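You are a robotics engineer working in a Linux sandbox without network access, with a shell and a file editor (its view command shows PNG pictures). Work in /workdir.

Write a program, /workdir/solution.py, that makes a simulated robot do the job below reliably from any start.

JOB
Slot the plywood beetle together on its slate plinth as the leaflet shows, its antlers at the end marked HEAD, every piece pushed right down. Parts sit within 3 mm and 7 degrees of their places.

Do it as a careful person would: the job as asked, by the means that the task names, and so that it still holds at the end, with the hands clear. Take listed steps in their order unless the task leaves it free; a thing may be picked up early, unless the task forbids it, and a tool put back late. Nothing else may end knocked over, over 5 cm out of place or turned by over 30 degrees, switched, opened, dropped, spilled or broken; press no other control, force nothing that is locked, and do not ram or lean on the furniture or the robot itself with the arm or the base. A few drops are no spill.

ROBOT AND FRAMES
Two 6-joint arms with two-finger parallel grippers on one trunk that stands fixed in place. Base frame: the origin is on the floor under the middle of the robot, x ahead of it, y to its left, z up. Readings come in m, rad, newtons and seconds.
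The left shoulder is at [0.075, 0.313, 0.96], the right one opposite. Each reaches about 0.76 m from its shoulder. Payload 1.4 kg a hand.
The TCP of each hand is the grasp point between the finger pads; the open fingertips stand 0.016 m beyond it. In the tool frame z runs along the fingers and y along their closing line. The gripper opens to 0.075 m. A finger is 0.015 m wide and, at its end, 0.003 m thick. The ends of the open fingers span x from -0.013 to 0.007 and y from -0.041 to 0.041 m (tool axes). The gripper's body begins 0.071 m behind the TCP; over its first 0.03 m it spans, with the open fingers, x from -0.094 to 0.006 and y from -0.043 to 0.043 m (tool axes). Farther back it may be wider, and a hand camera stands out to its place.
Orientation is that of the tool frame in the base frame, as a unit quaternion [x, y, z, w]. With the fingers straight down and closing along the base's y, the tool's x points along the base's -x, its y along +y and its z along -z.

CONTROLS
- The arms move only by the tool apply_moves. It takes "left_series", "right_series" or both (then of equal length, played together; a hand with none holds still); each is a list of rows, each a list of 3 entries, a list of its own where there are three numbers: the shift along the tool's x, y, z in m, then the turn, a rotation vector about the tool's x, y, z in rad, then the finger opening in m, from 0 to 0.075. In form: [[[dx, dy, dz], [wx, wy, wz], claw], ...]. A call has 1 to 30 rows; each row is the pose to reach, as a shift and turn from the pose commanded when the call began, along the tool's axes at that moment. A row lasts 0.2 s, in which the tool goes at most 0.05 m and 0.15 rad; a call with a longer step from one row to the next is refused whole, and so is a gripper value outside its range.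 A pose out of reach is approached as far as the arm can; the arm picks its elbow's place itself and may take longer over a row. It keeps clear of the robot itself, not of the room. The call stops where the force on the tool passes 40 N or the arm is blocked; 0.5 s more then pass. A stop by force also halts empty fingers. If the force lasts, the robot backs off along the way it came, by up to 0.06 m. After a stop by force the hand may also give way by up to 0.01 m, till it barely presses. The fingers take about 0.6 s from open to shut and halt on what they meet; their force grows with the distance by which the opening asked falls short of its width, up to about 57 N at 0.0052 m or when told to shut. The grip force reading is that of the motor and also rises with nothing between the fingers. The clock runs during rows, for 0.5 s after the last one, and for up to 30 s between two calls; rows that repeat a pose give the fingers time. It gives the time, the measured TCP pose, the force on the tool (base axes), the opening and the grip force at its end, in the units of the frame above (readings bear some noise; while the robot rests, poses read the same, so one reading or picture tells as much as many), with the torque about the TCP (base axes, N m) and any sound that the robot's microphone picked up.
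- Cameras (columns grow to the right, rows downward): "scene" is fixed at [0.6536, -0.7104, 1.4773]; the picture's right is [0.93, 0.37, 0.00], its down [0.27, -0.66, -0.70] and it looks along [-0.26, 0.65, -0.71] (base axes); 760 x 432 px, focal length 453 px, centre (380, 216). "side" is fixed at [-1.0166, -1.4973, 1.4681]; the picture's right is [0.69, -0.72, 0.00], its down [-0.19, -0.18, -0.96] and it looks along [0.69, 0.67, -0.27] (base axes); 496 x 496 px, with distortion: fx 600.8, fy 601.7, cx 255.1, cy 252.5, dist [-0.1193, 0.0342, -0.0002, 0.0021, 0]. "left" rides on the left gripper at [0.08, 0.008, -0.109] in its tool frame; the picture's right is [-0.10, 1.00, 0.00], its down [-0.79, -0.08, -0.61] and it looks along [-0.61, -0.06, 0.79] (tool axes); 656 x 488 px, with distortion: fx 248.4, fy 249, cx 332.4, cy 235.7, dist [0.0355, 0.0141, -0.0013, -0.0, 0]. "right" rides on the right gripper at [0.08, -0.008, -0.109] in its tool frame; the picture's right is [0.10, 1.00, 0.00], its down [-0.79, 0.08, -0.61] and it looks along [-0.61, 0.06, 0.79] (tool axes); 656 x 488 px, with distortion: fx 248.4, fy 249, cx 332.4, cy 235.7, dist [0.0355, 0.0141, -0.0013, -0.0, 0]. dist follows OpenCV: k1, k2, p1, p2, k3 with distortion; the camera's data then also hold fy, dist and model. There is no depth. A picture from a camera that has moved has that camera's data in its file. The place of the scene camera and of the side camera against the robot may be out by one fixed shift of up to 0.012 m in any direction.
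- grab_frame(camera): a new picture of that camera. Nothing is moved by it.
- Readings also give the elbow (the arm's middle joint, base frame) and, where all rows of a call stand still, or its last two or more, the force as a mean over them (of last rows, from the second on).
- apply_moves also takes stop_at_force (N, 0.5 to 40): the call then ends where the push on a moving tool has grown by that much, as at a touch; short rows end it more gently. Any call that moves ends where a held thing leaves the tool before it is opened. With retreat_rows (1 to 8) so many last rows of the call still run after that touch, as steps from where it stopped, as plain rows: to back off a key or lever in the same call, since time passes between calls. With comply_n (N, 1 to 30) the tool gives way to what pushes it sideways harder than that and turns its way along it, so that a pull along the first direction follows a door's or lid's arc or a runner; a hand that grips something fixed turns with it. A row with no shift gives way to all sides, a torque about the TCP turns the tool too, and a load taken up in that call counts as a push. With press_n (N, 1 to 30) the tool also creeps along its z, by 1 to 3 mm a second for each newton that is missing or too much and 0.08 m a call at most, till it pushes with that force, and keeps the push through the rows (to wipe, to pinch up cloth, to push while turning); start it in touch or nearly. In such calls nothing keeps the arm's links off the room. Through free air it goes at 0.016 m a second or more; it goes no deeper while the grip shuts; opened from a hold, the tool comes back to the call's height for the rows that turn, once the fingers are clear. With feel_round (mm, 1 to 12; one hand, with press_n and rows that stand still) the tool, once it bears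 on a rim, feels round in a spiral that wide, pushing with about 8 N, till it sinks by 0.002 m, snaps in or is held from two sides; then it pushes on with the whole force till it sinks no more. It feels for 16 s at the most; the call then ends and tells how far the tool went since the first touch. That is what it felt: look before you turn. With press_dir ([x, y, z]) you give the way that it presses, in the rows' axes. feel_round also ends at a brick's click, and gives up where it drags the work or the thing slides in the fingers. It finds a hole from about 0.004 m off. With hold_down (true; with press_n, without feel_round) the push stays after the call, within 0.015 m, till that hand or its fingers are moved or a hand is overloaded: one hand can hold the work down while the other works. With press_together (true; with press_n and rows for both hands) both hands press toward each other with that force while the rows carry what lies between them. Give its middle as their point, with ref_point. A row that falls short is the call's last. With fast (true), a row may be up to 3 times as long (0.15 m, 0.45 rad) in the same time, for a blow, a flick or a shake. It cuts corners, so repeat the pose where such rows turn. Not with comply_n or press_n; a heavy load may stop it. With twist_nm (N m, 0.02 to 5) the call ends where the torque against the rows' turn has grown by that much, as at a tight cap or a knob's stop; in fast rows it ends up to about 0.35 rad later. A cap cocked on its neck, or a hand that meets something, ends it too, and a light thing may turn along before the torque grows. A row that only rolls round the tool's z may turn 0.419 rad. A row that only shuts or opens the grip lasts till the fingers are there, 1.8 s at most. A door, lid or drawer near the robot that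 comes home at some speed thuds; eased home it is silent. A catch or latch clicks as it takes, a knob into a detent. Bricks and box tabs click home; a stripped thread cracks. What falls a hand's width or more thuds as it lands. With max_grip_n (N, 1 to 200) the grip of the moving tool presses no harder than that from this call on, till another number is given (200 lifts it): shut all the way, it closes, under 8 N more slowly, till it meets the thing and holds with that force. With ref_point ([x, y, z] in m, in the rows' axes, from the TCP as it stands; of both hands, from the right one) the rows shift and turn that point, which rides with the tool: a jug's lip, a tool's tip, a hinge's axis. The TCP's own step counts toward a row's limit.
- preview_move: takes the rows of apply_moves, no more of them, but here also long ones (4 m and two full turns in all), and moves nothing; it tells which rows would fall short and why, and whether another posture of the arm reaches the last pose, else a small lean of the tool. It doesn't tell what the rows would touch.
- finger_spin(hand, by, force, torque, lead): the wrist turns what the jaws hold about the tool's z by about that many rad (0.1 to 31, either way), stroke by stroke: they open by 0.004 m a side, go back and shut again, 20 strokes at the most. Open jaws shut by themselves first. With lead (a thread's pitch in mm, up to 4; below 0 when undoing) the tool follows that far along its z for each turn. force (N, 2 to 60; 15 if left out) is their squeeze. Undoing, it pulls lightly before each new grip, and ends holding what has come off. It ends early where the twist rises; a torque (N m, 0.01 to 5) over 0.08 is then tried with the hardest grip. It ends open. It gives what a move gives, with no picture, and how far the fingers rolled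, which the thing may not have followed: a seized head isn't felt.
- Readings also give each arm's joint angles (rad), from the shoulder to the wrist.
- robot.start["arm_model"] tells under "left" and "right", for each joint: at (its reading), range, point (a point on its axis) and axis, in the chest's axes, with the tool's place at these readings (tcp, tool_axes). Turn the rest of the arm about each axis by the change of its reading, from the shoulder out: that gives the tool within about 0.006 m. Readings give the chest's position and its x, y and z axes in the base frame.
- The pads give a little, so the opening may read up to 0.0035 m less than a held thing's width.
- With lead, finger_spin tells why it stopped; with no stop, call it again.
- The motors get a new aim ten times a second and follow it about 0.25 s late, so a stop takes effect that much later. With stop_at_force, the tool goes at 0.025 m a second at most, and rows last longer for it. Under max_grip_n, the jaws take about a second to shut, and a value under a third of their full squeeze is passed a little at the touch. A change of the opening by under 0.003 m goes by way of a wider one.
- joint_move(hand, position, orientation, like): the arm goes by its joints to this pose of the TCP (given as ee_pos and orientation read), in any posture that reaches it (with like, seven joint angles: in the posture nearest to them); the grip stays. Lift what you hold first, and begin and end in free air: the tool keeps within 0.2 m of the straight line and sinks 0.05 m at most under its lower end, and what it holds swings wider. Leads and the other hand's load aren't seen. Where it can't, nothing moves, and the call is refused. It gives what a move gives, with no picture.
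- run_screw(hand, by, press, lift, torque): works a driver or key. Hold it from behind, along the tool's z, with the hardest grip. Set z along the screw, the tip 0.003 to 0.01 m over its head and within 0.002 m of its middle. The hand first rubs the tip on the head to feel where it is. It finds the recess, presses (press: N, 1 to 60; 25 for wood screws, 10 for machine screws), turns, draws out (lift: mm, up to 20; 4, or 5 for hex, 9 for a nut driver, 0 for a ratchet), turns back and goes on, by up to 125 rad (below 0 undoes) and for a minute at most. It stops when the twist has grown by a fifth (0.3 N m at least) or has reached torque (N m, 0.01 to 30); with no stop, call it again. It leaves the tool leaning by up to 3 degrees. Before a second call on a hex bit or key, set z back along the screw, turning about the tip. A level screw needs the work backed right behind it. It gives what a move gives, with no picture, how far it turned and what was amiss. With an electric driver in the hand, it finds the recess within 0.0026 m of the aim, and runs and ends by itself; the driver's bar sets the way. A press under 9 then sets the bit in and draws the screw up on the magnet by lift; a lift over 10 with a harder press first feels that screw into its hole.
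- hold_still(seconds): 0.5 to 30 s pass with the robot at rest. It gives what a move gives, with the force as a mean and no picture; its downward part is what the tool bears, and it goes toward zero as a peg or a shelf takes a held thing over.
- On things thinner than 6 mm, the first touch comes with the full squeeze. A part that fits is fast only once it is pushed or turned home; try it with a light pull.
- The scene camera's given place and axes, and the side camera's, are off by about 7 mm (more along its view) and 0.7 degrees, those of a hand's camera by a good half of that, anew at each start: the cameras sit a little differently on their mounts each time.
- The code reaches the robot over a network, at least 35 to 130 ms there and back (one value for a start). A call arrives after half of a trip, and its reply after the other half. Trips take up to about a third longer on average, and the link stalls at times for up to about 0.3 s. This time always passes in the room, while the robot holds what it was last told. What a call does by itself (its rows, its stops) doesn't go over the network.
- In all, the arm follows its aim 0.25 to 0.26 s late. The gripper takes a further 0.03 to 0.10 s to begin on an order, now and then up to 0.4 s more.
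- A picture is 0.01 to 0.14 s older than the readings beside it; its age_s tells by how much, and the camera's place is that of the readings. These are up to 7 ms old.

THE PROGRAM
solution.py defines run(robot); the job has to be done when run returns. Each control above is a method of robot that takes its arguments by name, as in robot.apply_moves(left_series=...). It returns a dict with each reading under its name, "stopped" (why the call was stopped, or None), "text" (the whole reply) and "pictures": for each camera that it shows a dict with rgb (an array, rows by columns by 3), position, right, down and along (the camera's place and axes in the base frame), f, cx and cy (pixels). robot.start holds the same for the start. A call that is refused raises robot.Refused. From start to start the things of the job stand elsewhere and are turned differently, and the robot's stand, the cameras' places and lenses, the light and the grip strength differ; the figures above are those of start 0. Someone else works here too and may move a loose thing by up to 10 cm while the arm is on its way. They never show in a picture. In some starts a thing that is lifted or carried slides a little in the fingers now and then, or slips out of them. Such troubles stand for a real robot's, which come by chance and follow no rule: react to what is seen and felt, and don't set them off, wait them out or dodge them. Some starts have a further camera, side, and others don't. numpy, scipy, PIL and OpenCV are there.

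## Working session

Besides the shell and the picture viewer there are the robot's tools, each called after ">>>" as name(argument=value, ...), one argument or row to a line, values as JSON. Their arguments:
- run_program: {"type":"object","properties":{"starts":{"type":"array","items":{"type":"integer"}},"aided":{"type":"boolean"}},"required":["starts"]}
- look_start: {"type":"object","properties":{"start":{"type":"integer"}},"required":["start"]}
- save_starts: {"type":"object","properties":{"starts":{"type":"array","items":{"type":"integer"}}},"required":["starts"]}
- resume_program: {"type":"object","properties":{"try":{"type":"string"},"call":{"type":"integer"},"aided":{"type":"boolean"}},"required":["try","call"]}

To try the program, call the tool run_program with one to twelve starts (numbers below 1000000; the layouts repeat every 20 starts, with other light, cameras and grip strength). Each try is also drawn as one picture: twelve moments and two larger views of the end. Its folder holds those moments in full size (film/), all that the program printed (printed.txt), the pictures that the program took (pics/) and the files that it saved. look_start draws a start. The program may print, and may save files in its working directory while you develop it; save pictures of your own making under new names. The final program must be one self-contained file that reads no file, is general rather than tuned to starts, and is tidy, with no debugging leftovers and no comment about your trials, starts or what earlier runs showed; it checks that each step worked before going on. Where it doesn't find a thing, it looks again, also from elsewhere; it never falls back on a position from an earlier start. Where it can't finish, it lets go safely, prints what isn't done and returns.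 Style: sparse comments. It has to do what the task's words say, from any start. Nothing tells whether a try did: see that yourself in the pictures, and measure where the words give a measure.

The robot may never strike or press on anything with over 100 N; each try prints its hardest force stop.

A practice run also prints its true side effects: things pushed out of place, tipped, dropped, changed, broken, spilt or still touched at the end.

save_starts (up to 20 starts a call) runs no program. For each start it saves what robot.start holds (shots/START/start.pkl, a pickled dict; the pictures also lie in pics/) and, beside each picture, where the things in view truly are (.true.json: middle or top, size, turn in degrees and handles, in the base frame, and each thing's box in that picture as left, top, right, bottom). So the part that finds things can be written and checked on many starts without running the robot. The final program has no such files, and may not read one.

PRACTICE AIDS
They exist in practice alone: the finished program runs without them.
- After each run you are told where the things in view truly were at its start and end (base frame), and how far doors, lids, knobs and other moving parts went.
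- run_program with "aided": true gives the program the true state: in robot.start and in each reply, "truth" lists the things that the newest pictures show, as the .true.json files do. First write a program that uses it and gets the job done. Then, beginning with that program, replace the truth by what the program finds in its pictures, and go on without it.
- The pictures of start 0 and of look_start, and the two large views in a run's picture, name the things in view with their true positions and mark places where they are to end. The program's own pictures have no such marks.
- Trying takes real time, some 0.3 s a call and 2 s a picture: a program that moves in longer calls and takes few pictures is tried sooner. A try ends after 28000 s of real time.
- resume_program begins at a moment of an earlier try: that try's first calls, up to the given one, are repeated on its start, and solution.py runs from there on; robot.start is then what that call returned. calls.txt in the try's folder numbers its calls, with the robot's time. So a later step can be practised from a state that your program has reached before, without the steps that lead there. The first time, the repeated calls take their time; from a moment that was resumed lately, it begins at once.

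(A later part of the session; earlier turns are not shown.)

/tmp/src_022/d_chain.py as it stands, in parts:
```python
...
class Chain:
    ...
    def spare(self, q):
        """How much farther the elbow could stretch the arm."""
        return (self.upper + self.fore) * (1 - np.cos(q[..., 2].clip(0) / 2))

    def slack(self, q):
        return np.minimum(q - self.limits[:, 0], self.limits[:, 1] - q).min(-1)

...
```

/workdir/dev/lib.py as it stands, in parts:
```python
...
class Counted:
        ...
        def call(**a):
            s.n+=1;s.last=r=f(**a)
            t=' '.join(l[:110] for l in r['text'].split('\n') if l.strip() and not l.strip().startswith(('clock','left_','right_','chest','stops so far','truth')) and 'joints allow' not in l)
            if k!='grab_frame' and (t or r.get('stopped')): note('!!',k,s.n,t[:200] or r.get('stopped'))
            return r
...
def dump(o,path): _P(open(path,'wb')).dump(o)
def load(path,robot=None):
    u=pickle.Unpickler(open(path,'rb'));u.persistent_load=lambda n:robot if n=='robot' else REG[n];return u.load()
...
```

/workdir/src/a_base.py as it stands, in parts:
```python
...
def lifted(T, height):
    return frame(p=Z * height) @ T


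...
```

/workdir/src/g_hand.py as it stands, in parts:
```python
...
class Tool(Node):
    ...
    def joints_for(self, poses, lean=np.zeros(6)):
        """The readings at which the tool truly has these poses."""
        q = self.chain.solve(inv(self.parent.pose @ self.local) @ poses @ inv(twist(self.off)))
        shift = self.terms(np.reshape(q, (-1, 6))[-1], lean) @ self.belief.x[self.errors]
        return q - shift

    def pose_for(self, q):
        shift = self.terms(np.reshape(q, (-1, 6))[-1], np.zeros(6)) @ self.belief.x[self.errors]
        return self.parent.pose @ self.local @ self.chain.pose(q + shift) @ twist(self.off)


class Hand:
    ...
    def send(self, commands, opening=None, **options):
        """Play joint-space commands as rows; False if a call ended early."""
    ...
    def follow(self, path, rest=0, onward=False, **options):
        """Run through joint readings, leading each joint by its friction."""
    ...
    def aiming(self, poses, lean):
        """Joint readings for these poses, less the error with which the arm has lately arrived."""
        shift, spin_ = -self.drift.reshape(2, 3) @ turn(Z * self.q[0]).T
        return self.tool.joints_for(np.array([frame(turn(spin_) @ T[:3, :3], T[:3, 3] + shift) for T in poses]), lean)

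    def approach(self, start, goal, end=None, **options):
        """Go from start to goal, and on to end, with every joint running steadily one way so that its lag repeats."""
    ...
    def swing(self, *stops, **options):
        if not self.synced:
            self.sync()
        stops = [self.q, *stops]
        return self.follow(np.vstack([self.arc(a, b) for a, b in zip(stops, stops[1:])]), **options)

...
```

View /workdir/pics/a.png

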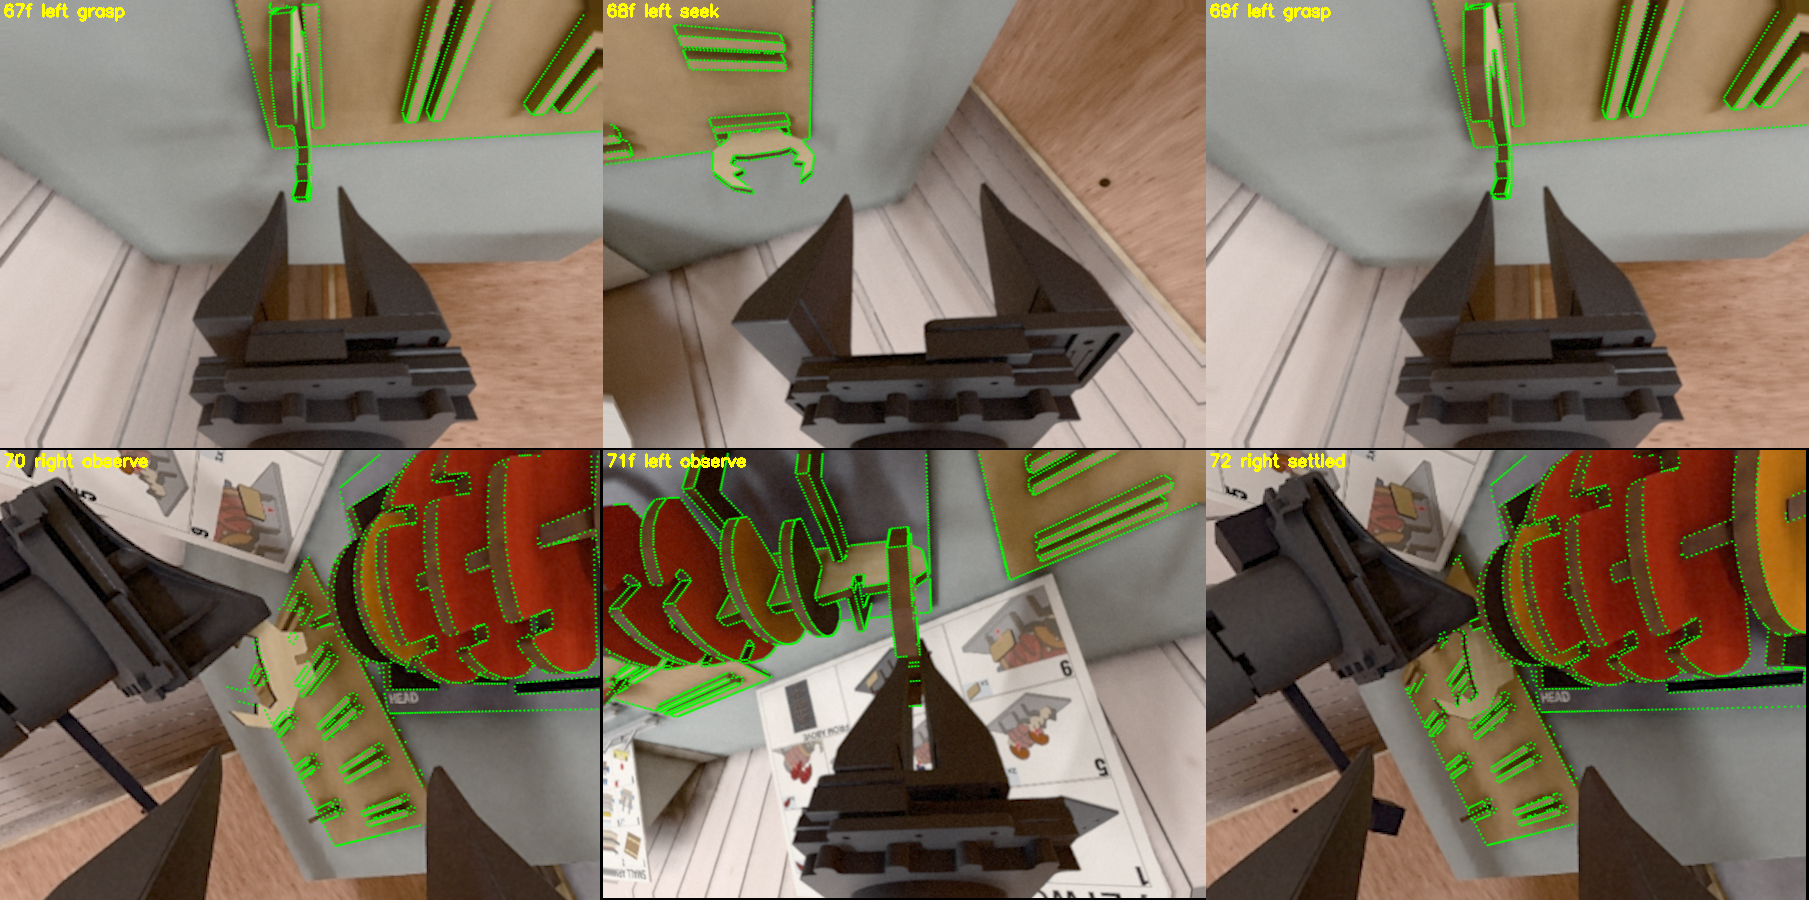

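```bash
cd /workdir/dev; ./py <<'EOF'
import glob
D=[]
for r in sorted(glob.glob('/workdir/runs/024_*')):
    for f in sorted(glob.glob(r+'/k*.pkl')):
        K,h,pic,tag=load(f)
        if tag in('grasp','observe','seek'):
            D.append((r[-3:],h.side,tag,h.q.copy(),h.aim.copy(),h.command.copy(),h.chain.load(h.q),bool(h.piece)))
pickle.dump(D,open('/tmp/lag.pkl','wb'))
for st in sorted({d[0] for d in D}):
  for side in ('left','right'):
    E=[d for d in D if d[0]==st and d[1]==side]
    q,aim,cmd,ld=(np.array([d[k] for d in E]) for k in (3,4,5,6))
    lead=(cmd-aim)/FRICTION;lag=(cmd-q)*1e3
    out=[]
    for j in range(6):
        p,m=lead[:,j]>.99,lead[:,j]<-.99
        out.append('%5.1f±%3.1f %5.1f±%3.1f'%(lag[p,j].mean() if p.any() else np.nan,lag[p,j].std() if p.any() else np.nan,lag[m,j].mean() if m.any() else np.nan,lag[m,j].std() if m.any() else np.nan))
    print(st,side[0],len(E),' | '.join(out))
EOF
cat mot2.py | head -50
```

```text
200 l 28   2.1±2.2  -1.2±2.4 |  12.8±8.5 -12.8±7.6 |   7.7±11.5 -19.8±7.0 |   nan±nan  -8.7±8.1 |   7.2±3.5  -9.5±2.3 |   6.3±2.0  -4.8±1.9
200 r 23   8.0±6.2  -2.3±2.3 |  -0.5±6.1 -16.2±6.4 |  10.6±11.9  -8.2±2.6 |   7.8±0.0 -10.9±7.5 |  -2.0±9.4  -8.9±6.2 |  14.5±6.1   2.6±1.8
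201 l 23   2.6±1.6  -6.0±12.8 |  -4.4±7.1 -26.5±10.8 |  17.7±10.8  -4.8±9.1 |  -3.7±3.6 -24.3±27.7 |   4.5±5.5 -23.9±40.2 |  -2.6±19.4  -6.8±2.9
201 r 19   1.7±2.8  -2.0±2.5 |  10.6±5.3  -7.6±4.5 |   9.2±9.2  -3.3±10.9 |  -5.3±0.0  -9.6±7.9 |   7.0±2.8  -3.9±2.6 |   6.1±3.4  -6.9±3.8
205 l 27   5.0±2.7  -2.7±3.5 |  11.3±9.1 -14.2±10.3 |   4.7±8.9  -7.9±16.4 |   7.5±0.0  -4.8±7.8 |   6.3±3.9  -7.0±2.7 |   6.4±3.0  -4.3±3.9
205 r 23   2.3±3.3   1.9±4.4 |   9.0±8.4 -14.6±9.1 |   7.5±12.4  -6.4±11.9 |   nan±nan  -9.3±8.5 |   8.8±4.3  -7.0±5.8 |   3.0±5.8  -3.4±4.8
207 l 28   2.2±2.2  -4.6±1.7 |  12.5±8.5 -13.2±5.4 |  -4.0±8.7 -22.2±22.6 |   2.3±0.0  -4.1±8.0 |   2.4±3.3  -6.3±4.3 |   2.4±2.9  -7.8±3.1
207 r 23   0.8±3.4  -4.6±2.0 |  -3.2±21.9 -11.6±4.1 |  14.4±12.4   5.8±38.3 |   nan±nan -13.3±12.6 |   8.7±6.9  -4.6±4.8 |   6.8±5.4  -4.4±6.5
208 l 25   2.4±2.0  -3.3±2.1 |  12.2±5.8  -9.7±6.4 |   5.2±10.6  -5.8±10.3 |   1.0±1.6  -6.2±6.6 |   7.8±4.1  -4.3±4.3 |   8.8±2.6  -7.9±2.7
208 r 26   2.1±1.9  -2.0±2.0 |   7.5±6.1 -13.2±4.9 |  12.7±11.0   4.5±2.8 |  -3.4±0.0 -10.4±7.6 |   6.3±2.8  -6.5±2.3 |   5.3±4.0  -4.9±1.7
216 l 26   2.4±3.8  -2.7±2.5 |  11.0±6.9 -15.7±5.6 |   8.9±6.0  -8.5±1.5 |   nan±nan  -9.3±6.5 |   4.9±2.0  -5.6±3.7 |   5.3±4.3  -4.1±4.4
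216 r 25   4.4±3.8  -1.0±2.8 |  16.1±7.7  -8.3±3.7 |   1.8±10.0 -20.8±22.8 |  14.8±13.8  -4.4±6.9 |   2.9±3.9  -4.8±4.1 |   7.4±3.8  -7.4±2.1
217 l 25   0.7±2.5  -3.8±2.4 |  -0.5±11.2 -19.5±13.2 |  21.5±17.6   1.3±2.0 |   nan±nan -17.4±9.6 |  -3.1±6.5 -13.6±6.0 |   3.1±2.7  -7.9±5.1
217 r 23   2.5±2.8  -2.1±1.3 |  16.2±4.1  -8.4±5.0 |   0.3±7.8 -10.6±7.5 |  17.6±0.0  -3.6±6.1 |   5.3±3.3  -5.6±2.6 |   4.9±3.8  -4.6±4.4
219 l 29   3.7±1.3  -2.8±1.4 |  11.4±3.6 -16.5±7.1 |  10.3±6.0   2.1±7.6 |   nan±nan -10.0±5.5 |   7.2±2.1  -8.0±3.4 |   6.1±3.6  -7.1±2.1
219 r 22  12.1±2.3   2.9±1.2 |  -5.3±5.8 -24.5±6.0 |  19.7±12.1   3.6±7.2 |   nan±nan  -9.2±9.0 |   8.9±4.5  -0.8±5.0 |   8.0±3.0  -1.2±1.1
import glob as _g, pickle
for _f in sorted(_g.glob("/workdir/src/[a-d]_*.py")): exec(compile(open(_f).read(),_f,'exec'))
np.set_printoptions(precision=4,suppress=True,linewidth=200)
DOWN=np.diag([-1.,1,-1]); LOG=[]
class Rig:
    def __init__(s,robot):
        s.r=robot;s.last=robot.start;s.ch={k:Chain(robot.start,k) for k in('left','right')}
        s.c={k:s.ch[k].solve(s.T(k))[0] for k in s.ch}; s.w={k:.075 for k in s.ch}
    def T(s,k): return frame(Rotation.from_quat(s.last[k+'_orientation']).as_matrix(),s.last[k+'_ee_pos'])
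    def q(s,k): c=s.ch[k];return c.zero+c.sign*np.array(s.last[k+'_joint angles'])[c.real]
    def rows(s,Q,tag='',**kw):
        a={}
        for k,qs in Q.items():
            T0=inv(s.ch[k].pose(s.c[k])); a[k+'_series']=[[v[:3].tolist(),v[3:].tolist(),float(s.w[k])] for v in (untwist(T0@s.ch[k].pose(np.array(q))) for q in qs)]
            s.c[k]=np.array(qs[-1])
        s.last=s.r.apply_moves(**a,**kw); s.log(tag)
        extra=[l for l in s.last['text'].split('\n') if not l.startswith(('left_','right_','clock','chest','left joints','right joints'))]
        if extra: print(tag,'>>',extra)
    def log(s,tag):
        LOG.append(dict(kind='move',tag=tag,t=s.last['clock'],**{k:dict(c=s.c[k].copy(),q=s.q(k),T=s.T(k),F=s.last[k+'_ft_force'],M=s.last[k+'_wrist_torque'],w=s.last[k+'_width'],g=s.last[k+'_grip_force']) for k in s.ch}))
    def to(s,G,n=None,hold=0,tag='',v=.035,**kw):
        if n is None:
            n=1
            while True:
                ok=True
                for k,g in G.items():
                    P=s.ch[k].pose(s.c[k]+np.linspace(0,1,n+1)[:,None]*(g-s.c[k]))
                    d=np.array([untwist(inv(a)@b) for a,b in zip(P,P[1:])])
                    ok&=np.linalg.norm(d[:,:3],axis=1).max()<v and np.linalg.norm(d[:,3:],axis=1).max()<.13
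                if ok: break
                n+=1
        t=np.r_[np.arange(1,n+1)/n,np.ones(hold)][:,None]
        Q={k:s.c[k]+t*(g-s.c[k]) for k,g in G.items()}
        for i in range(0,len(t),30): s.rows({k:q[i:i+30] for k,q in Q.items()},tag,**kw)
    def ik(s,k,p,R):
        q,m=s.ch[k].solve(frame(R,p))
        if m<0.002 or s.ch[k].slack(q)<.03: return None
        return q
    def pic(s,k,tag=''):
        r=s.r.grab_frame(camera=k); LOG.append(dict(kind='pic',side=k,tag=tag,pic=r['pictures'][k],truth=r.get('truth'),**{j:dict(c=s.c[j].copy(),q=s.q(j),T=s.T(j),w=s.last[j+'_width']) for j in s.ch}))
def save(): pickle.dump(LOG,open('log.pkl','wb'))
```

```bash
cd /workdir/dev; ./py <<'EOF'
D=pickle.load(open('/tmp/lag.pkl','rb'))
np.set_printoptions(precision=0,suppress=True,linewidth=200,formatter={'float':lambda x:'%5.0f'%x})
for st,side in (('219','right'),('207','right'),('205','left')):
    print(st,side)
    for d in D:
        if d[0]==st and d[1]==side: print(d[2][:4],'%d'%d[7],'lead',(d[5]-d[4])*1e3,'err',(d[3]-d[4])*1e3,'q',d[3]*100)
EOF
cd ..; grep -n -E '!!|tow' runs/024_start219/log.txt | cut -c1-200 | head -40; grep -n joint_move runs/024_start219/calls.txt
```

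```text
219 right
obse 0 lead [    5   -12    10    -7     7     7] err [   -2     0    -0    -2     4    -0] q [   37  -112   181   -14    55    47]
obse 0 lead [    5   -12    10    -7     8     7] err [   -8     8    -7     8     0    -7] q [   36  -109   172     0    42    56]
gras 0 lead [   -5    12     9    -7    -8     7] err [   -7    28   -41    21   -12     2] q [    9   -50    58   144   -10   168]
obse 1 lead [    4    13     9    -7     8    -7] err [   -8    15    -9     1    -1    -4] q [   79   -48    61   137    13  -101]
gras 0 lead [   -5    13    10    -7    -8     7] err [   -9    23   -36    25   -13    -2] q [   -1   -44    45   108     1    -0]
obse 1 lead [    4    12     9    -7    -8     7] err [   -8    17   -13    10    -2     5] q [   55   -70    94   136   -43   164]
gras 0 lead [   -5    12    10    -7     8    -7] err [   -7    14    -6    -5    -5    -6] q [   46   -95   140    69     4    -4]
obse 1 lead [    4   -12     9    -7    -8     7] err [   -8    20    -4    -4    -2     0] q [   73   -57    62   115   -16    47]
obse 0 lead [    4   -12    10    -7    -7     7] err [  -12    11     2   -11    -1    -5] q [   85  -176   215    50   -61    90]
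obse 0 lead [    4   -12    10    -7     7     7] err [   -9     8     4   -10     5    -2] q [   85  -176   215    50   -60    90]
obse 0 lead [    4   -12    10    -7     8     7] err [   -9    15    -7    -3     4    -2] q [   53  -192   213    39    22   -19]
obse 0 lead [   -5   -12   -10    -7     8     7] err [   -6     5   -10    -7   -10    -1] q [   27  -124   158    64    48    49]
obse 0 lead [    4   -12    10    -7     8     7] err [   -5    12    -9     2    -7    -1] q [   24  -184   212    70    34    52]
obse 0 lead [    5   -12   -10    -7    -8     7] err [   -6     5   -12    -3   -14    -2] q [   28  -143   202     4    48    89]
obse 0 lead [    5   -12    10    -7     8     7] err [   -8    11    -2    -8    -5    -2] q [   43  -189   202   109    16   133]
obse 0 lead [   -5   -12   -10    -7    -7    -7] err [   -8     9   -13     3   -10    -7] q [   42  -106   118    75     9    53]
obse 0 lead [    4   -12   -10    -7    -8     7] err [   -7    13    -4    -3    -3    -1] q [  110   -86   122    16   -33    91]
obse 0 lead [    5   -12   -10    -7     8     7] err [   -6    14   -12     5    -2    -4] q [   49  -114   144    33    12    74]
obse 0 lead [    5   -12    -9    -7     8     7] err [   -5    19   -28     4    -2     1] q [   35   -68    53   119    35    12]
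gras 0 lead [   -5    12    10    -7    -7     7] err [   -8    10    -8     0    -9     5] q [   -2   -78   113   122   -51   157]
obse 1 lead [    4   -12     9    -7     8    -7] err [   -8    19    -7     8     2    -6] q [   83   -75    79   108   -25    53]
gras 0 lead [    4   -12     9    -7    -8     7] err [  -10    24   -19    11    -2    -1] q [   89   -64    61   122   -34    47]
207 right
obse 0 lead [    4   -12    10    -7    -7     7] err [    2    -1     1     1     2    -4] q [   89  -129   188    34   -62    74]
gras 0 lead [   -5    12    10    -7     7    -7] err [    2    20   -23    24   -10   -15] q [   10   -99   150    96    61  -149]
obse 1 lead [    4    12     9    -7    -8     7] err [    6    23   -31    32    -0   -12] q [   68   -49    69    85    40   -67]
gras 0 lead [   -5    12     9    -7    -8    -7] err [   -1    35   -23    16    -4    -9] q [   25   -69    94   123    20  -135]
obse 1 lead [    4    13     9    -7    -8     7] err [    5    12    -6    14     4    -4] q [   98   -46    55   125    10   -44]
gras 0 lead [    5    13   -10    -7     8     7] err [   11    72   -91    41   -17    -5] q [   -3   -34    35   148    30   150]
obse 1 lead [    4    13     9    -7    -8    -7] err [    3     5   -18    17     5     6] q [  107   -49    60   130   -28  -194]
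obse 0 lead [    4   -12    10    -7    -7     7] err [    7    -4     2     2    -7     5] q [   84  -156   187    93    -8   148]
obse 0 lead [    4   -12    10    -7    -7     7] err [    7     2    -4    -1    -6     5] q [   84  -156   186    93    -8   148]
obse 0 lead [    4   -12    10    -7     8     7] err [    4    -4     4    -1    -5     3] q [   61  -169   209    74    35   157]
obse 0 lead [   -4   -12   -10    -7    -8     7] err [    1     5    -6    -3    -8    -2] q [   60  -151   195    48    11   169]
obse 0 lead [    4   -12   -10    -7     7    -7] err [    0    -4     2    -6     3    -3] q [   50  -114   149    45    56   -68]
obse 0 lead [    4   -12    10    -7    -8     7] err [   -1     2     1     3    -2    -0] q [   85  -144   186    43   -24   132]
obse 0 lead [    4   -12    -9    -7     7     7] err [    3    -8     3    -9    -1     3] q [   61   -69    51   127    64   -48]
obse 0 lead [    4   -12    10    -7    -7     7] err [    7    -3     4     0   -11     2] q [   76  -131   174    10    53    40]
obse 0 lead [    5   -12    10    -7    -8     7] err [    0    -4    10    -5    -7    -4] q [   34  -150   193    40    44    66]
gras 0 lead [   -5    12     9    -7    -7     7] err [   -1     8   -12    14     1    11] q [   26   -51    77   161   -89   199]
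obse 1 lead [   -4    13   -10    -7     7    -7] err [    1   -15    16    -5     1     3] q [  117   -50    38   133   -90   118]
gras 0 lead [   -5    12    10    -7     8    -7] err [   -4     3    -5     5     2    -1] q [   21   -94   145   105   -20  -137]
obse 1 lead [    4   -12     9    -7     8    -7] err [    4     1    14    -4     5    -0] q [  106   -66    63   149   -18  -194]
gras 0 lead [   -5    12    10    -7     8     7] err [    3    -2     7    -3     4     6] q [   11  -122   187    87     1  -147]
obse 1 lead [    4    12     9    -7     8     7] err [    2    12   -13    11     5     0] q [   72   -61    88   124     1   -61]
obse 0 lead [    5   -12    10    -7    -7     7] err [   -1     6     4    -2    -3    -3] q [   22  -142   187    22    53   -47]
205 left
obse 0 lead [   -5   -12   -10    -7    -7     7] err [   -4   -22   -10     1    -1     1] q [  -22   -67    49   112   -57   100]
obse 0 lead [   -5   -12   -10    -7    -7     7] err [    1     1     2    -7    -1     1] q [   -1  -127   151    57   -70    77]
obse 0 lead [   -4   -12    10    -7     7     7] err [   -0    -4     6     3     4    -5] q [  -50  -161   214    26   -57   134]
obse 0 lead [   -4   -12    10    -7    -7    -7] err [    4    -0    -8     4    -6     0] q [  -49  -174   236     3    -7   -40]
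gras 0 lead [   -5    12    10    -7    -8    -7] err [   -8    -8    12   -13     3    -9] q [  -16   -91   129   106   -34   134]
obse 1 lead [   -4   -12     9    -7     8    -7] err [   -5   -12    22   -10     4    -4] q [  -67   -69    65   122     5   -32]
gras 0 lead [   -5    12     9    -7    -8    -7] err [   -4    -7     4     1     2    -3] q [  -10   -69    90   123   -45   140]
obse 1 lead [   -4   -12     9    -7     8    -7] err [   -1     7     2    -1    -1    -2] q [  -73   -76    82   103     9   -36]
gras 0 lead [   -5    13   -10    -7    -8    -7] err [   -5    -7    21   -22     2   -11] q [   -9   -45    46   137   -44   141]
obse 1 lead [   -4   -12     9    -7     7    -7] err [   -2    18   -11     5     0     2] q [  -79   -70    71   109    11   -41]
gras 0 lead [   -5    12    10    -7    -8    -7] err [   -6     4     8   -10     3    -5] q [  -27  -124   186    76   -44   122]
obse 1 lead [   -4   -12     9    -7     8    -7] err [   -0     2    16    -7     3    -0] q [  -61   -66    69   104     5   -25]
gras 0 lead [   -5    12    10    -7    -8    -7] err [    0    -0     9    -5    -0     2] q [  -12  -108   162    90   -45   138]
obse 1 lead [   -4   -12     9    -7     8    -7] err [   -3    14    -5     8    -1    -5] q [  -84   -65    67   108    13   -47]
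gras 0 lead [    5    12     9    -7     8    -7] err [    2    -0     6    -3    -1    -2] q [    3   -71    99   121    39  -160]
obse 1 lead [   -4   -12     9    -7    -8     7] err [   -3    18    -3     8    -2    -2] q [  -56   -69    76   102     2   -20]
gras 0 lead [   -5    12    10    -7     8    -7] err [  -10    -2    -4    16     2   -11] q [  -11   -92   140   108    49  -176]
obse 1 lead [   -4   -12     9    -7    -8    -7] err [    0    -2    13     1    -2    -3] q [  -90   -69    81    90    20   -51]
gras 0 lead [    5    13   -10    -7     8    -7] err [    0    27   -32     1     2    -5] q [   13   -38    39   138    28  -150]
seek 0 lead [   -5   -12    10    -7     7     7] err [    2     7     4    -4    -7     3] q [   -4   -99   122    88    62   -31]
gras 0 lead [    5    13   -10    -7    -8    -7] err [    1     8     3    -7    -0     2] q [   13   -38    40   139    28  -149]
obse 1 lead [   -5    12     9    -7    -8     7] err [    1     6    -8    -1    -0     5] q [  -44   -57    54   120    -3    -9]
gras 0 lead [   -5    12    10    -7     8    -7] err [   -6    -1    10    -6    -0    -4] q [  -13  -112   175    94    49  -178]
obse 1 lead [   -4    12    10    -7    -8    -7] err [   -1    -3    20   -13    -4    -3] q [  -51   -96   130    62     1   -16]
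obse 0 lead [   -4   -12    10    -7     7    -7] err [    4     4    -2     4     4     3] q [  -76  -168   219     3   -54   -26]
obse 0 lead [    4   -12   -10     7     8    -7] err [   -5    -6     8    -0    10    -3] q [  -54  -176   187    60   -16  -142]
obse 0 lead [   -4   -12    10    -7     8    -7] err [    2     1     9    -7    -3     2] q [  -69  -180   213    56    23   -87]
24: 160 tow 6.0 4.5 [ 0.3 -4.8 -0.7  6.7 -6.7 -5.9] [15.1 -2.5 -1.3]
25: 163 tow 6.0 4.5 [  0.7  -4.8  -0.7  30.  -11.8  -5. ] [13.3 -0.7 -0.7]
26: 165 !! apply_moves 45 stopped in row 3 (left hand): the arm was blocked; the commanded pose is now the measured one
27: 165 tow 6.8 -0.6 [  1.5   0.2   1.   48.5 -15.4  -2.7] [0.8 0.6 0.2]
28: 168 !! apply_moves 46 stopped in row 4 (left hand): the arm was blocked; the commanded pose is now the measured one
29: 168 tow 7.6 -0.3 [ 1.7 -0.2  0.8 37.4 -7.2 -7.2] [ 0.8 -0.1  1.1]
30: 172 !! apply_moves 47 stopped in row 4 (left hand): the arm was blocked; the commanded pose is now the measured one
31: 172 tow 8.4 -0.4 [ 1.5 -0.   0.6 39.9 -4.1 -5.2] [ 0.6  0.3 -0.2]
32: 176 !! apply_moves 48 stopped in row 4 (left hand): the arm was blocked; the commanded pose is now the measured one
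33: 176 tow 9.2 -0.6 [ 1.7  0.2  0.5 41.3 -2.9 -4.7] [0.7 0.9 1. ]
34: 180 !! apply_moves 49 stopped in row 6 (left hand): the arm was blocked; the commanded pose is now the measured one
35: 180 tow 10.0 -0.3 [ 1.6 -0.2  0.5 40.7 -1.1 -6.7] [-0.5  0.6  3.2]
36: 184 !! apply_moves 50 stopped in row 6 (left hand): the arm was blocked; the commanded pose is now the measured one
37: 184 tow 10.8 -0.2 [ 1.7 -0.3  0.1 39.7 -0.9 -4.1] [-1.   1.1  2.9]
38: 189 !! apply_moves 51 stopped in row 6 (left hand): the arm was blocked; the commanded pose is now the measured one
39: 189 tow 11.6 0.3 [ 1.7 -0.8 -0.  37.7 -2.5 -3.1] [-1.2  2.4  3.8]
40: 193 !! apply_moves 52 stopped in row 6 (left hand): the arm was blocked; the commanded pose is now the measured one
41: 193 tow 12.4 1.6 [ 1.5 -2.  -0.2 33.6 -3.7 -4.5] [-2.3  2.1  4.9]
42: 198 !! apply_moves 53 stopped in row 6 (left hand): the arm was blocked; the commanded pose is now the measured one
43: 198 tow 13.2 2.0 [ 1.6 -2.5 -0.4 32.2 -4.9 -4.9] [0.1 2.9 5.9]
44: 203 !! apply_moves 54 stopped in row 6 (left hand): the arm was blocked; the commanded pose is now the measured one
45: 203 tow 14.0 16.1 [ -0.8 -16.5  -0.4 -14.1  -3.9 -16.9] [-1.5  2.4  6.2]
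46: 207 !! apply_moves 55 stopped in row 6 (left hand): the arm was blocked; the commanded pose is now the measured one
47: 207 tow 14.0 36.6 [ -4.3 -36.8  -0.3 -38.  -14.2 -18.5] [-1.3  1.1  3.9]
48: 213 LOOK 6 r tow 0.55/510 held 0.61/151 [ 0.7 -0.   0.6  2.5  5.4  1.3] true [10.7 -4.9 -3.3]
50: 218 LOOK 7 l tow 0.58/881 held 0.39/100 [-0.1  0.   0.1  3.3  3.5  2.7] true [10.1 -5.6 -3. ]
1:1 0.9 s joint_move
5:5 10.1 s joint_move
70:70 128.1 s joint_move
```

```bash
cd /workdir; for s in 205 208 217; do echo == $s; awk '/=====/{printf "\n%s %s %s: ",$3,$4,$5} /grasp miss/{s=$0; sub(/.*grasp miss /,"",s); sub(/\].*/,"]",s); printf "%s ",s} / peck /{s=$0; sub(/.*peck \[/,"",s); split(s,a," "); printf "p(%s %s %s) ",a[1],a[2],a[3]}' runs/024_start$s/log.txt; echo; done; cat dev/mot1.py | head -70; ls runs | head -40
```

```text
== 205

leg arch right: [-0.   0.3 -0.6] p(0.3 -0.2 10.2) p(2.1 2.5 10.7) 
leg arch right: [ 0.4  0.9 -0. ] p(1.2 -1.6 8.6) 
leg arch right: [-1.2  0.1 -1.3] p(-0.3 -1.9 10.1) 
spine right True: [ 2.  -0.5  1.9] p(0.4 -1. 10.) 
large rib left: [-0.5  0.2 -0.1] p(3.4 -1.8 39.6) 
large rib left: [-0.1  0.5 -1.7] p(-1.3 0.2 31.1) 
large rib left: [-4.4  0.1 -9.9] [ 2.8 -1.5  5.2] [-1.9  2.3 -2.4] p(2.2 -0.9 33.3) p(3.2 -4.3 26.9) p(-1.5 1.3 9.8) 
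middle rib left: [-2.6  1.4  6.4] [-1.1  0.6 -0.5] p(0.3 -0.3 24.2) 
middle rib left: [ 0.   0.1 -0.2] p(-0.8 -0.2 23.1) 
neck shield left: [ 0.4 -1.1  1.4] p(0.5 -0.7 19.9) 
tail rib left: [ 0.2 -0.6 -1.2] p(-0.7 -0.9 18.6) 
antlers left True: [0.3 0.6 2.9] [-4.5  2.  -3.9] [-2.6 -1.6 -9.5] 
antlers left True: [ 4.  -0.6  6.2] [-3.2 -0.7 -5.4] [ 3.6 -0.   8.2] p(21.6 -11.9 -1.6) 
head piece left: [-0.  -0.5 -0.2] p(-2.8 -1.3 20.) 
wing case right: [-4.3 -1.9 -5.5] [-1.3 -2.   2.3] p(0.9 1.2 16.8) p(0.7 0.1 11.1) p(0.8 -0. 1.) 
wing case right: [-0.4 -2.6  0.1] [-0.2 -1.6 -1.2] p(2.2 1.5 19.3) p(-0.3 2.5 0.9) 
name plate right: [-5.2  2.4  0.5] [-0.8 -0.   0.4] p(0.6 0.3 10.3) p(-0.9 -0.3 0.7) 
== 208

leg arch right: [-2.4 -0.4 -3.3] [-0.1  0.4  0.9] p(-0.8 -1.7 10.2) p(0.9 -1.4 10.2) 
leg arch right: [-0.8 -1.   1.6] p(-1. -0.6 10.3) 
leg arch right: [ 0.6 -0.8  1.1] p(-1.2 0.7 10.4) 
spine right True: [0.1 0.2 1.4] p(-0.8 -0.4 7.7) 
large rib left: [ 0.3  1.8 -1.6] p(0.7 -0.4 35.7) 
large rib left: [-0.7  0.2  1.7] p(-0.8 -0.3 31.7) 
large rib left: [ 0.2 -0.5  0.8] p(-0.4 0.2 33.7) 
middle rib left: [-0.6 -0.6 -1.9] p(0.1 -0.3 24.2) 
middle rib right: [-0.3 -0.7  0.7] p(2. -0.9 19.8) 
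neck shield left: [ 1.  -0.6  1.7] p(0.5 -0.9 21.3) 
tail rib left: [-0.9  0.3  0.4] [ 0.6 -0.1  0.3] 
tail rib right: [-1.2  1.   0.1] p(-0. 0.4 16.1) 
antlers left True: [-0.2  0.2 -0.9] p(0.3 1.1 16.4) 
head piece left: [-1.5 -2.  -0.7] p(-3.3 -1.2 16.) p(1.4 -1.6 3.9) 
wing case right: [ 0.1 -0.8 -1.1] p(1.5 0.7 22.) p(0.2 -0.2 5.9) 
wing case right: [ 0.  -1.6 -0.8] p(0.2 0.1 21.5) 
name plate right: [-1.1 -0.4 -1.3] p(1.7 0.5 9.5) 
== 217

leg arch right: [-1.6  1.  -1.8] p(-0.5 -0.6 10.5) 
leg arch right: [-0.7  0.7  1.4] p(0.8 2.1 10.2) p(0. -0.4 2.4) 
leg arch right: [-0.3  2.1  0.7] p(-0.2 1.2 10.3) p(-0.7 -0.3 1.1) 
spine right True: [ 1.1 -0.9 -3. ] [0.5 0.7 2.7] [ 0.8 -0.8  2.1] p(1.6 1. 10.2) 
large rib left: [ 0.3  6.9 -1.3] [ 0.4  0.9 -1.2] p(0.5 -1.2 31.2) p(-2.5 0.9 -2.2) 
large rib left: [0.5 0.4 1.7] p(-0.3 5.2 40.7) p(2.8 -0.7 27.8) p(0.4 0. 0.4) 
large rib left: [ 4.3  0.7 -0.9] [-1.2  0.3 -3.4] [1.5 0.4 3.1] p(2.2 1.3 29.1) p(2.9 -0.8 13.7) p(-0.8 1.1 -0.7) 
middle rib left: [ 0.5 -0.8 -0.9] p(-1.2 0.5 18.3) 
middle rib left: [3.3 0.7 1.9] [-1.9  1.1 -0.5] p(0.9 1.6 20.8) 
neck shield left: [4.  4.2 1.6] [0.9 1.2 1.3] p(-1.9 -0. 13.4) 
tail rib left: [ 1.3 -0.1 -0.1] p(2.5 5.5 14.) 
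antlers left True: [ 2.2 -3.6 -0.4] [ 0.8 -1.9 -3.2] [0.4 1.9 2.5] p(0.8 0.7 12.9) 
head piece left: [-0.2 -0.9 -1.5] p(0.9 -1.4 17.) 
wing case right: [-1.5  1.  -4.9] [0.8 0.2 1.4] p(-0.7 0.1 24.4) 
wing case right: [-2.6 -0.5 -3.3] [ 2.4 -1.8  2.4] p(-1.1 0.9 22.9) 
name plate right: [0.6 0.1 0.7] p(-1.1 -0.1 10.8) 
import numpy as np, pickle, os, time
from scipy.spatial.transform import Rotation as Rot
from kin0 import Kin
np.set_printoptions(precision=4,suppress=True,linewidth=200)
DOWN=np.diag([-1.,1,-1])
def Rz(a): return Rot.from_rotvec([0,0,a]).as_matrix()
def Ry(a): return Rot.from_rotvec([0,a,0]).as_matrix()
def Rx(a): return Rot.from_rotvec([a,0,0]).as_matrix()
D=np.pi/180
LOG=[]
CAM={'left':np.array([0.08,0.008,-0.109]),'right':np.array([0.08,-0.008,-0.109])}
class Hand:
    def __init__(s,robot,side):
        s.r=robot;s.side=side;s.last=robot.start
        st=robot.start if 'arm_model' in robot.start else pickle.load(open('/workdir/shots/0/start.pkl','rb'))
        s.k=Kin(st,side); s.k.rng[2,0]=0.3
        s.p,s.R=s.pose();s.w=min(0.075,s.last[side+'_width']); s.q=np.array(s.last[side+'_joint angles'])[s.k.J]
    def pose(s):
        return np.array(s.last[s.side+'_ee_pos']),Rot.from_quat(s.last[s.side+'_orientation']).as_matrix()
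    def can(s,p,R):
        for q0 in (s.q,[0,.8,.8,1.3,1.57,0]):
            q,e=s.k.ik(np.array(p,float),R,q0,0.02)
            if e<2e-4: return q
        return None
    def go(s,p,R=None,w=None,v=0.03,om=0.12,hold=0,joint=False,quiet=False,**kw):
        R=s.R if R is None else R; w=s.w if w is None else w
        p=np.array(p,float)
        q=s.can(p,R)
        if q is None: print('UNREACHABLE',p); return None
        rv=Rot.from_matrix(s.R.T@R).as_rotvec()
        n=max(1,int(np.ceil(max(np.linalg.norm(p-s.p)/v,np.linalg.norm(rv)/om))))
        P=[(s.p+(p-s.p)*k/n,s.R@Rot.from_rotvec(rv*k/n).as_matrix()) for k in range(1,n+1)]
        if joint or any(s.can(*a) is None for a in P):
            q0=s.can(s.p,s.R); q0=s.q if q0 is None else q0
            while True:
                P=[s.k.fk(q0+(q-q0)*k/n) for k in range(1,n+1)]
                Z=[(s.p,s.R)]+P
                if all(np.linalg.norm(a[0]-b[0])<max(v,0.01) and Rot.from_matrix(a[1].T@b[1]).magnitude()<om*1.1 for a,b in zip(Z,Z[1:])): break
                n+=1
            P[-1]=(p,R)
        P+=[P[-1]]*hold
        while P:
            Q,P=P[:30],P[30:]
            rows=[[(s.R.T@(a-s.p)).tolist(),Rot.from_matrix(s.R.T@b).as_rotvec().tolist(),float(w)] for a,b in Q]
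            s.last=s.r.apply_moves(**{s.side+'_series':rows},**kw)
            s.p,s.R=Q[-1];s.w=w;s.q=np.array(s.last[s.side+'_joint angles'])[s.k.J]
            LOG.append(('move',s.side,s.p,s.R,{k:v for k,v in s.last.items() if k!='pictures'}))
            extra=[l for l in s.last['text'].split('\n') if not l.startswith(('left_','right_','clock','chest','left joints','right joints'))]
            if extra: print('   >>',extra)
            if s.last['stopped'] or 'out of reach' in s.last['text']:
                print('STOP',s.last['stopped']); s.p,s.R=s.pose();break
        a,b=s.pose()
        if not quiet: print(s.side,'t',s.last['clock'],'cmd',p.round(4),'err',((a-p)*1000).round(1),(Rot.from_matrix(b@R.T).as_rotvec()/D).round(2),'F',s.last[s.side+'_ft_force'],'w',s.last[s.side+'_width'],s.last[s.side+'_grip_force'])
        return s.last
    def pic(s,name=None,tag=''):
        r=s.r.grab_frame(camera=name or s.side)
        LOG.append(('pic',name or s.side,tag,{k:v for k,v in s.last.items() if k!='pictures'},r))
        return r
def save(name='log.pkl'):
    pickle.dump(LOG,open(name,'wb'))
002_start2
003_start3
004_start4
005_start11
006_start11
007_start14
007_start15
007_start18
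007_start3
007_start6
008_start20
008_start31
009_start20
009_start31
010_start23
011_start23
012_start43
012_start44
013_start43
013_start44
014_start34
014_start43
015_start51
015_start54
015_start62
015_start63
016_start62
017_start51
018_start54
019_start60
019_start61
019_start67
019_start68
019_start72
019_start76
019_start79
019_start83
020_start103
020_start104
020_start80
```

```bash
cd /workdir; cat > solution.py <<'EOF'
import sys; sys.path.insert(0,'/workdir/dev')
from lib import *
def run(robot):
    robot=Counted(robot);K=Job(robot);D=pickle.load(open('/tmp/lag.pkl','rb'));L=[]
    Q=[d[3]*((1,1,1,1,1,1) if d[1]=='left' else (-1,1,1,1,-1,-1)) for d in D if d[2]=='grasp' and d[0] in('205','208','217','219')]
    Q=sorted(Q,key=lambda q:q[2]);Q=Q[:12]+Q[12::5]
    for h in K.hands:
        S=np.array([h.outward,1,1,1,h.outward,h.outward])
        for k,q in enumerate(Q[(h.side=='right')::2]):
            q=q.copy();q[0]=1.35+.1*np.sin(k);q[2]=max(q[2],.3);q=q*S
            if k==0: h.swing(np.r_[q[0],h.q[1:]])
            A=h.tool.pose_for(q);G=lifted(A,-.03)
            if h.chain.spare(h.tool.joints_for(G))<.003 or h.chain.slack(h.tool.joints_for(G))<.05: continue
            h.swing(q,rest=1)
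            def rec(tag): L.append((h.side,k,tag,h.q.copy(),h.aim.copy(),h.command.copy(),(h.pose-G)[:3,3]))
            rec('swing')
            h.approach(A,G);rec('full')
            h.call('hold_still',seconds=.5);rec('hold')
            h.approach(lifted(G,.015),G);rec('half')
            h.approach(lifted(G,.015),G);rec('half')
            for rep in range(2):
                a,b=h.aiming([lifted(G,.022),G],0*h.q);sense=np.where(b-a<-.001,-1,1);b=h.aiming([G],sense)[0]
                a=b-sense*np.maximum(np.abs(b-a),1.5*RUN_IN);m=b-sense*np.maximum(np.abs(b-a)*.3,.6*RUN_IN)
                h.follow([*np.linspace(h.q,a,3)[1:],a,*np.linspace(a,m,5)[1:]],rest=1);rec('mid')
                c=h.command+b-h.q;h.aim=b;h.send([*np.linspace(h.command,c,4)[1:],c]);rec('two')
            pickle.dump(L,open('exp.pkl','wb'))
        h.swing(np.r_[h.q[0],-1.5,1.8,1.2,0,0])
EOF
cd dev; ./py <<'EOF'
sys.path.insert(0,'/workdir');from toy import Toy
os.chdir('/tmp');import solution;solution.run(Toy(5));L=pickle.load(open('exp.pkl','rb'));print(len(L));print([(l[2],l[6]/MM) for l in L[:9]])
EOF
```

```text
207
[('swing', array([ 1.42, -0.77, 30.07])), ('full', array([-0.08, -0.05, -0.05])), ('hold', array([-0.08, -0.05, -0.05])), ('half', array([-0.08, -0.05, -0.05])), ('half', array([-0.08, -0.05, -0.05])), ('mid', array([ 4.9 , -1.38,  9.69])), ('two', array([-0.08, -0.05, -0.05])), ('mid', array([ 4.9 , -1.38,  9.69])), ('two', array([-0.08, -0.05, -0.05]))]
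```

>>> run_program(
  starts=[205,208],
  aided=true,
)

```text
start 205: the program ran to its end; ended at 433 s after 226 calls; force stops 5, the hardest at 40 N; side effects: none; picture: runs/025_start205/film.png
truly, at the start (base frame, m): slate plinth middle [0.495, -0.029, 0.746], turned -113.0 degrees; leg arch middle [0.385, -0.275, 0.774], turned -90.0 degrees; leg arch middle [0.455, -0.275, 0.774], turned -90.0 degrees; leg arch middle [0.525, -0.275, 0.774], turned -90.0 degrees; beetle spine middle [0.6, -0.33, 0.778], turned -90.0 degrees; antlers middle [0.605, 0.32, 0.78], turned -90.0 degrees; head piece middle [0.41, 0.32, 0.765], turned -90.0 degrees; neck shield middle [0.54, 0.32, 0.768], turned -90.0 degrees; middle rib middle [0.385, 0.2, 0.769], turned -90.0 degrees; large rib middle [0.495, 0.2, 0.774], turned -90.0 degrees; large rib middle [0.55, 0.2, 0.774], turned -90.0 degrees; large rib middle [0.605, 0.2, 0.774], turned -90.0 degrees; middle rib middle [0.44, 0.2, 0.769], turned -90.0 degrees; tail rib middle [0.475, 0.32, 0.765], turned -90.0 degrees; wing case middle [0.455, -0.41, 0.769], turned -90.0 degrees; wing case middle [0.525, -0.41, 0.769], turned -90.0 degrees
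truly, at the end (base frame, m): slate plinth middle [0.495, -0.029, 0.746], turned -113.0 degrees; leg arch middle [0.385, -0.275, 0.774], turned -90.0 degrees; leg arch middle [0.455, -0.275, 0.774], turned -90.0 degrees; leg arch middle [0.525, -0.275, 0.774], turned -90.0 degrees; beetle spine middle [0.6, -0.33, 0.778], turned -90.0 degrees; antlers middle [0.605, 0.32, 0.78], turned -90.0 degrees; head piece middle [0.41, 0.32, 0.765], turned -90.0 degrees; neck shield middle [0.54, 0.32, 0.768], turned -90.0 degrees; middle rib middle [0.385, 0.2, 0.769], turned -90.0 degrees; large rib middle [0.495, 0.2, 0.774], turned -90.0 degrees; large rib middle [0.55, 0.2, 0.774], turned -90.0 degrees; large rib middle [0.605, 0.2, 0.774], turned -90.0 degrees; middle rib middle [0.44, 0.2, 0.769], turned -90.0 degrees; tail rib middle [0.475, 0.32, 0.765], turned -90.0 degrees; wing case middle [0.455, -0.41, 0.769], turned -90.0 degrees; wing case middle [0.525, -0.41, 0.769], turned -90.0 degrees

start 208: the program ran to its end; ended at 318 s after 226 calls; force stops 0; side effects: none; picture: runs/025_start208/film.png
truly, at the start (base frame, m): slate plinth middle [0.491, -0.039, 0.746], turned -80.0 degrees; leg arch middle [0.385, -0.275, 0.774], turned -90.0 degrees; leg arch middle [0.455, -0.275, 0.774], turned -90.0 degrees; leg arch middle [0.525, -0.275, 0.774], turned -90.0 degrees; beetle spine middle [0.6, -0.33, 0.778], turned -90.0 degrees; antlers middle [0.605, 0.32, 0.78], turned -90.0 degrees; head piece middle [0.41, 0.32, 0.765], turned -90.0 degrees; neck shield middle [0.54, 0.32, 0.768], turned -90.0 degrees; middle rib middle [0.385, 0.2, 0.769], turned -90.0 degrees; large rib middle [0.495, 0.2, 0.774], turned -90.0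 degrees; large rib middle [0.55, 0.2, 0.774], turned -90.0 degrees; large rib middle [0.605, 0.2, 0.774], turned -90.0 degrees; middle rib middle [0.44, 0.2, 0.769], turned -90.0 degrees; tail rib middle [0.475, 0.32, 0.765], turned -90.0 degrees; wing case middle [0.455, -0.41, 0.769], turned -90.0 degrees; wing case middle [0.525, -0.41, 0.769], turned -90.0 degrees
truly, at the end (base frame, m): slate plinth middle [0.491, -0.039, 0.746], turned -80.0 degrees; leg arch middle [0.385, -0.275, 0.774], turned -90.0 degrees; leg arch middle [0.455, -0.275, 0.774], turned -90.0 degrees; leg arch middle [0.525, -0.275, 0.774], turned -90.0 degrees; beetle spine middle [0.6, -0.33, 0.778], turned -90.0 degrees; antlers middle [0.605, 0.32, 0.78], turned -90.0 degrees; head piece middle [0.41, 0.32, 0.765], turned -90.0 degrees; neck shield middle [0.54, 0.32, 0.768], turned -90.0 degrees; middle rib middle [0.385, 0.2, 0.769], turned -90.0 degrees; large rib middle [0.495, 0.2, 0.774], turned -90.0 degrees; large rib middle [0.55, 0.2, 0.774], turned -90.0 degrees; large rib middle [0.605, 0.2, 0.774], turned -90.0 degrees; middle rib middle [0.44, 0.2, 0.769], turned -90.0 degrees; tail rib middle [0.475, 0.32, 0.765], turned -90.0 degrees; wing case middle [0.455, -0.41, 0.769], turned -90.0 degrees; wing case middle [0.525, -0.41, 0.769], turned -90.0 degrees
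```

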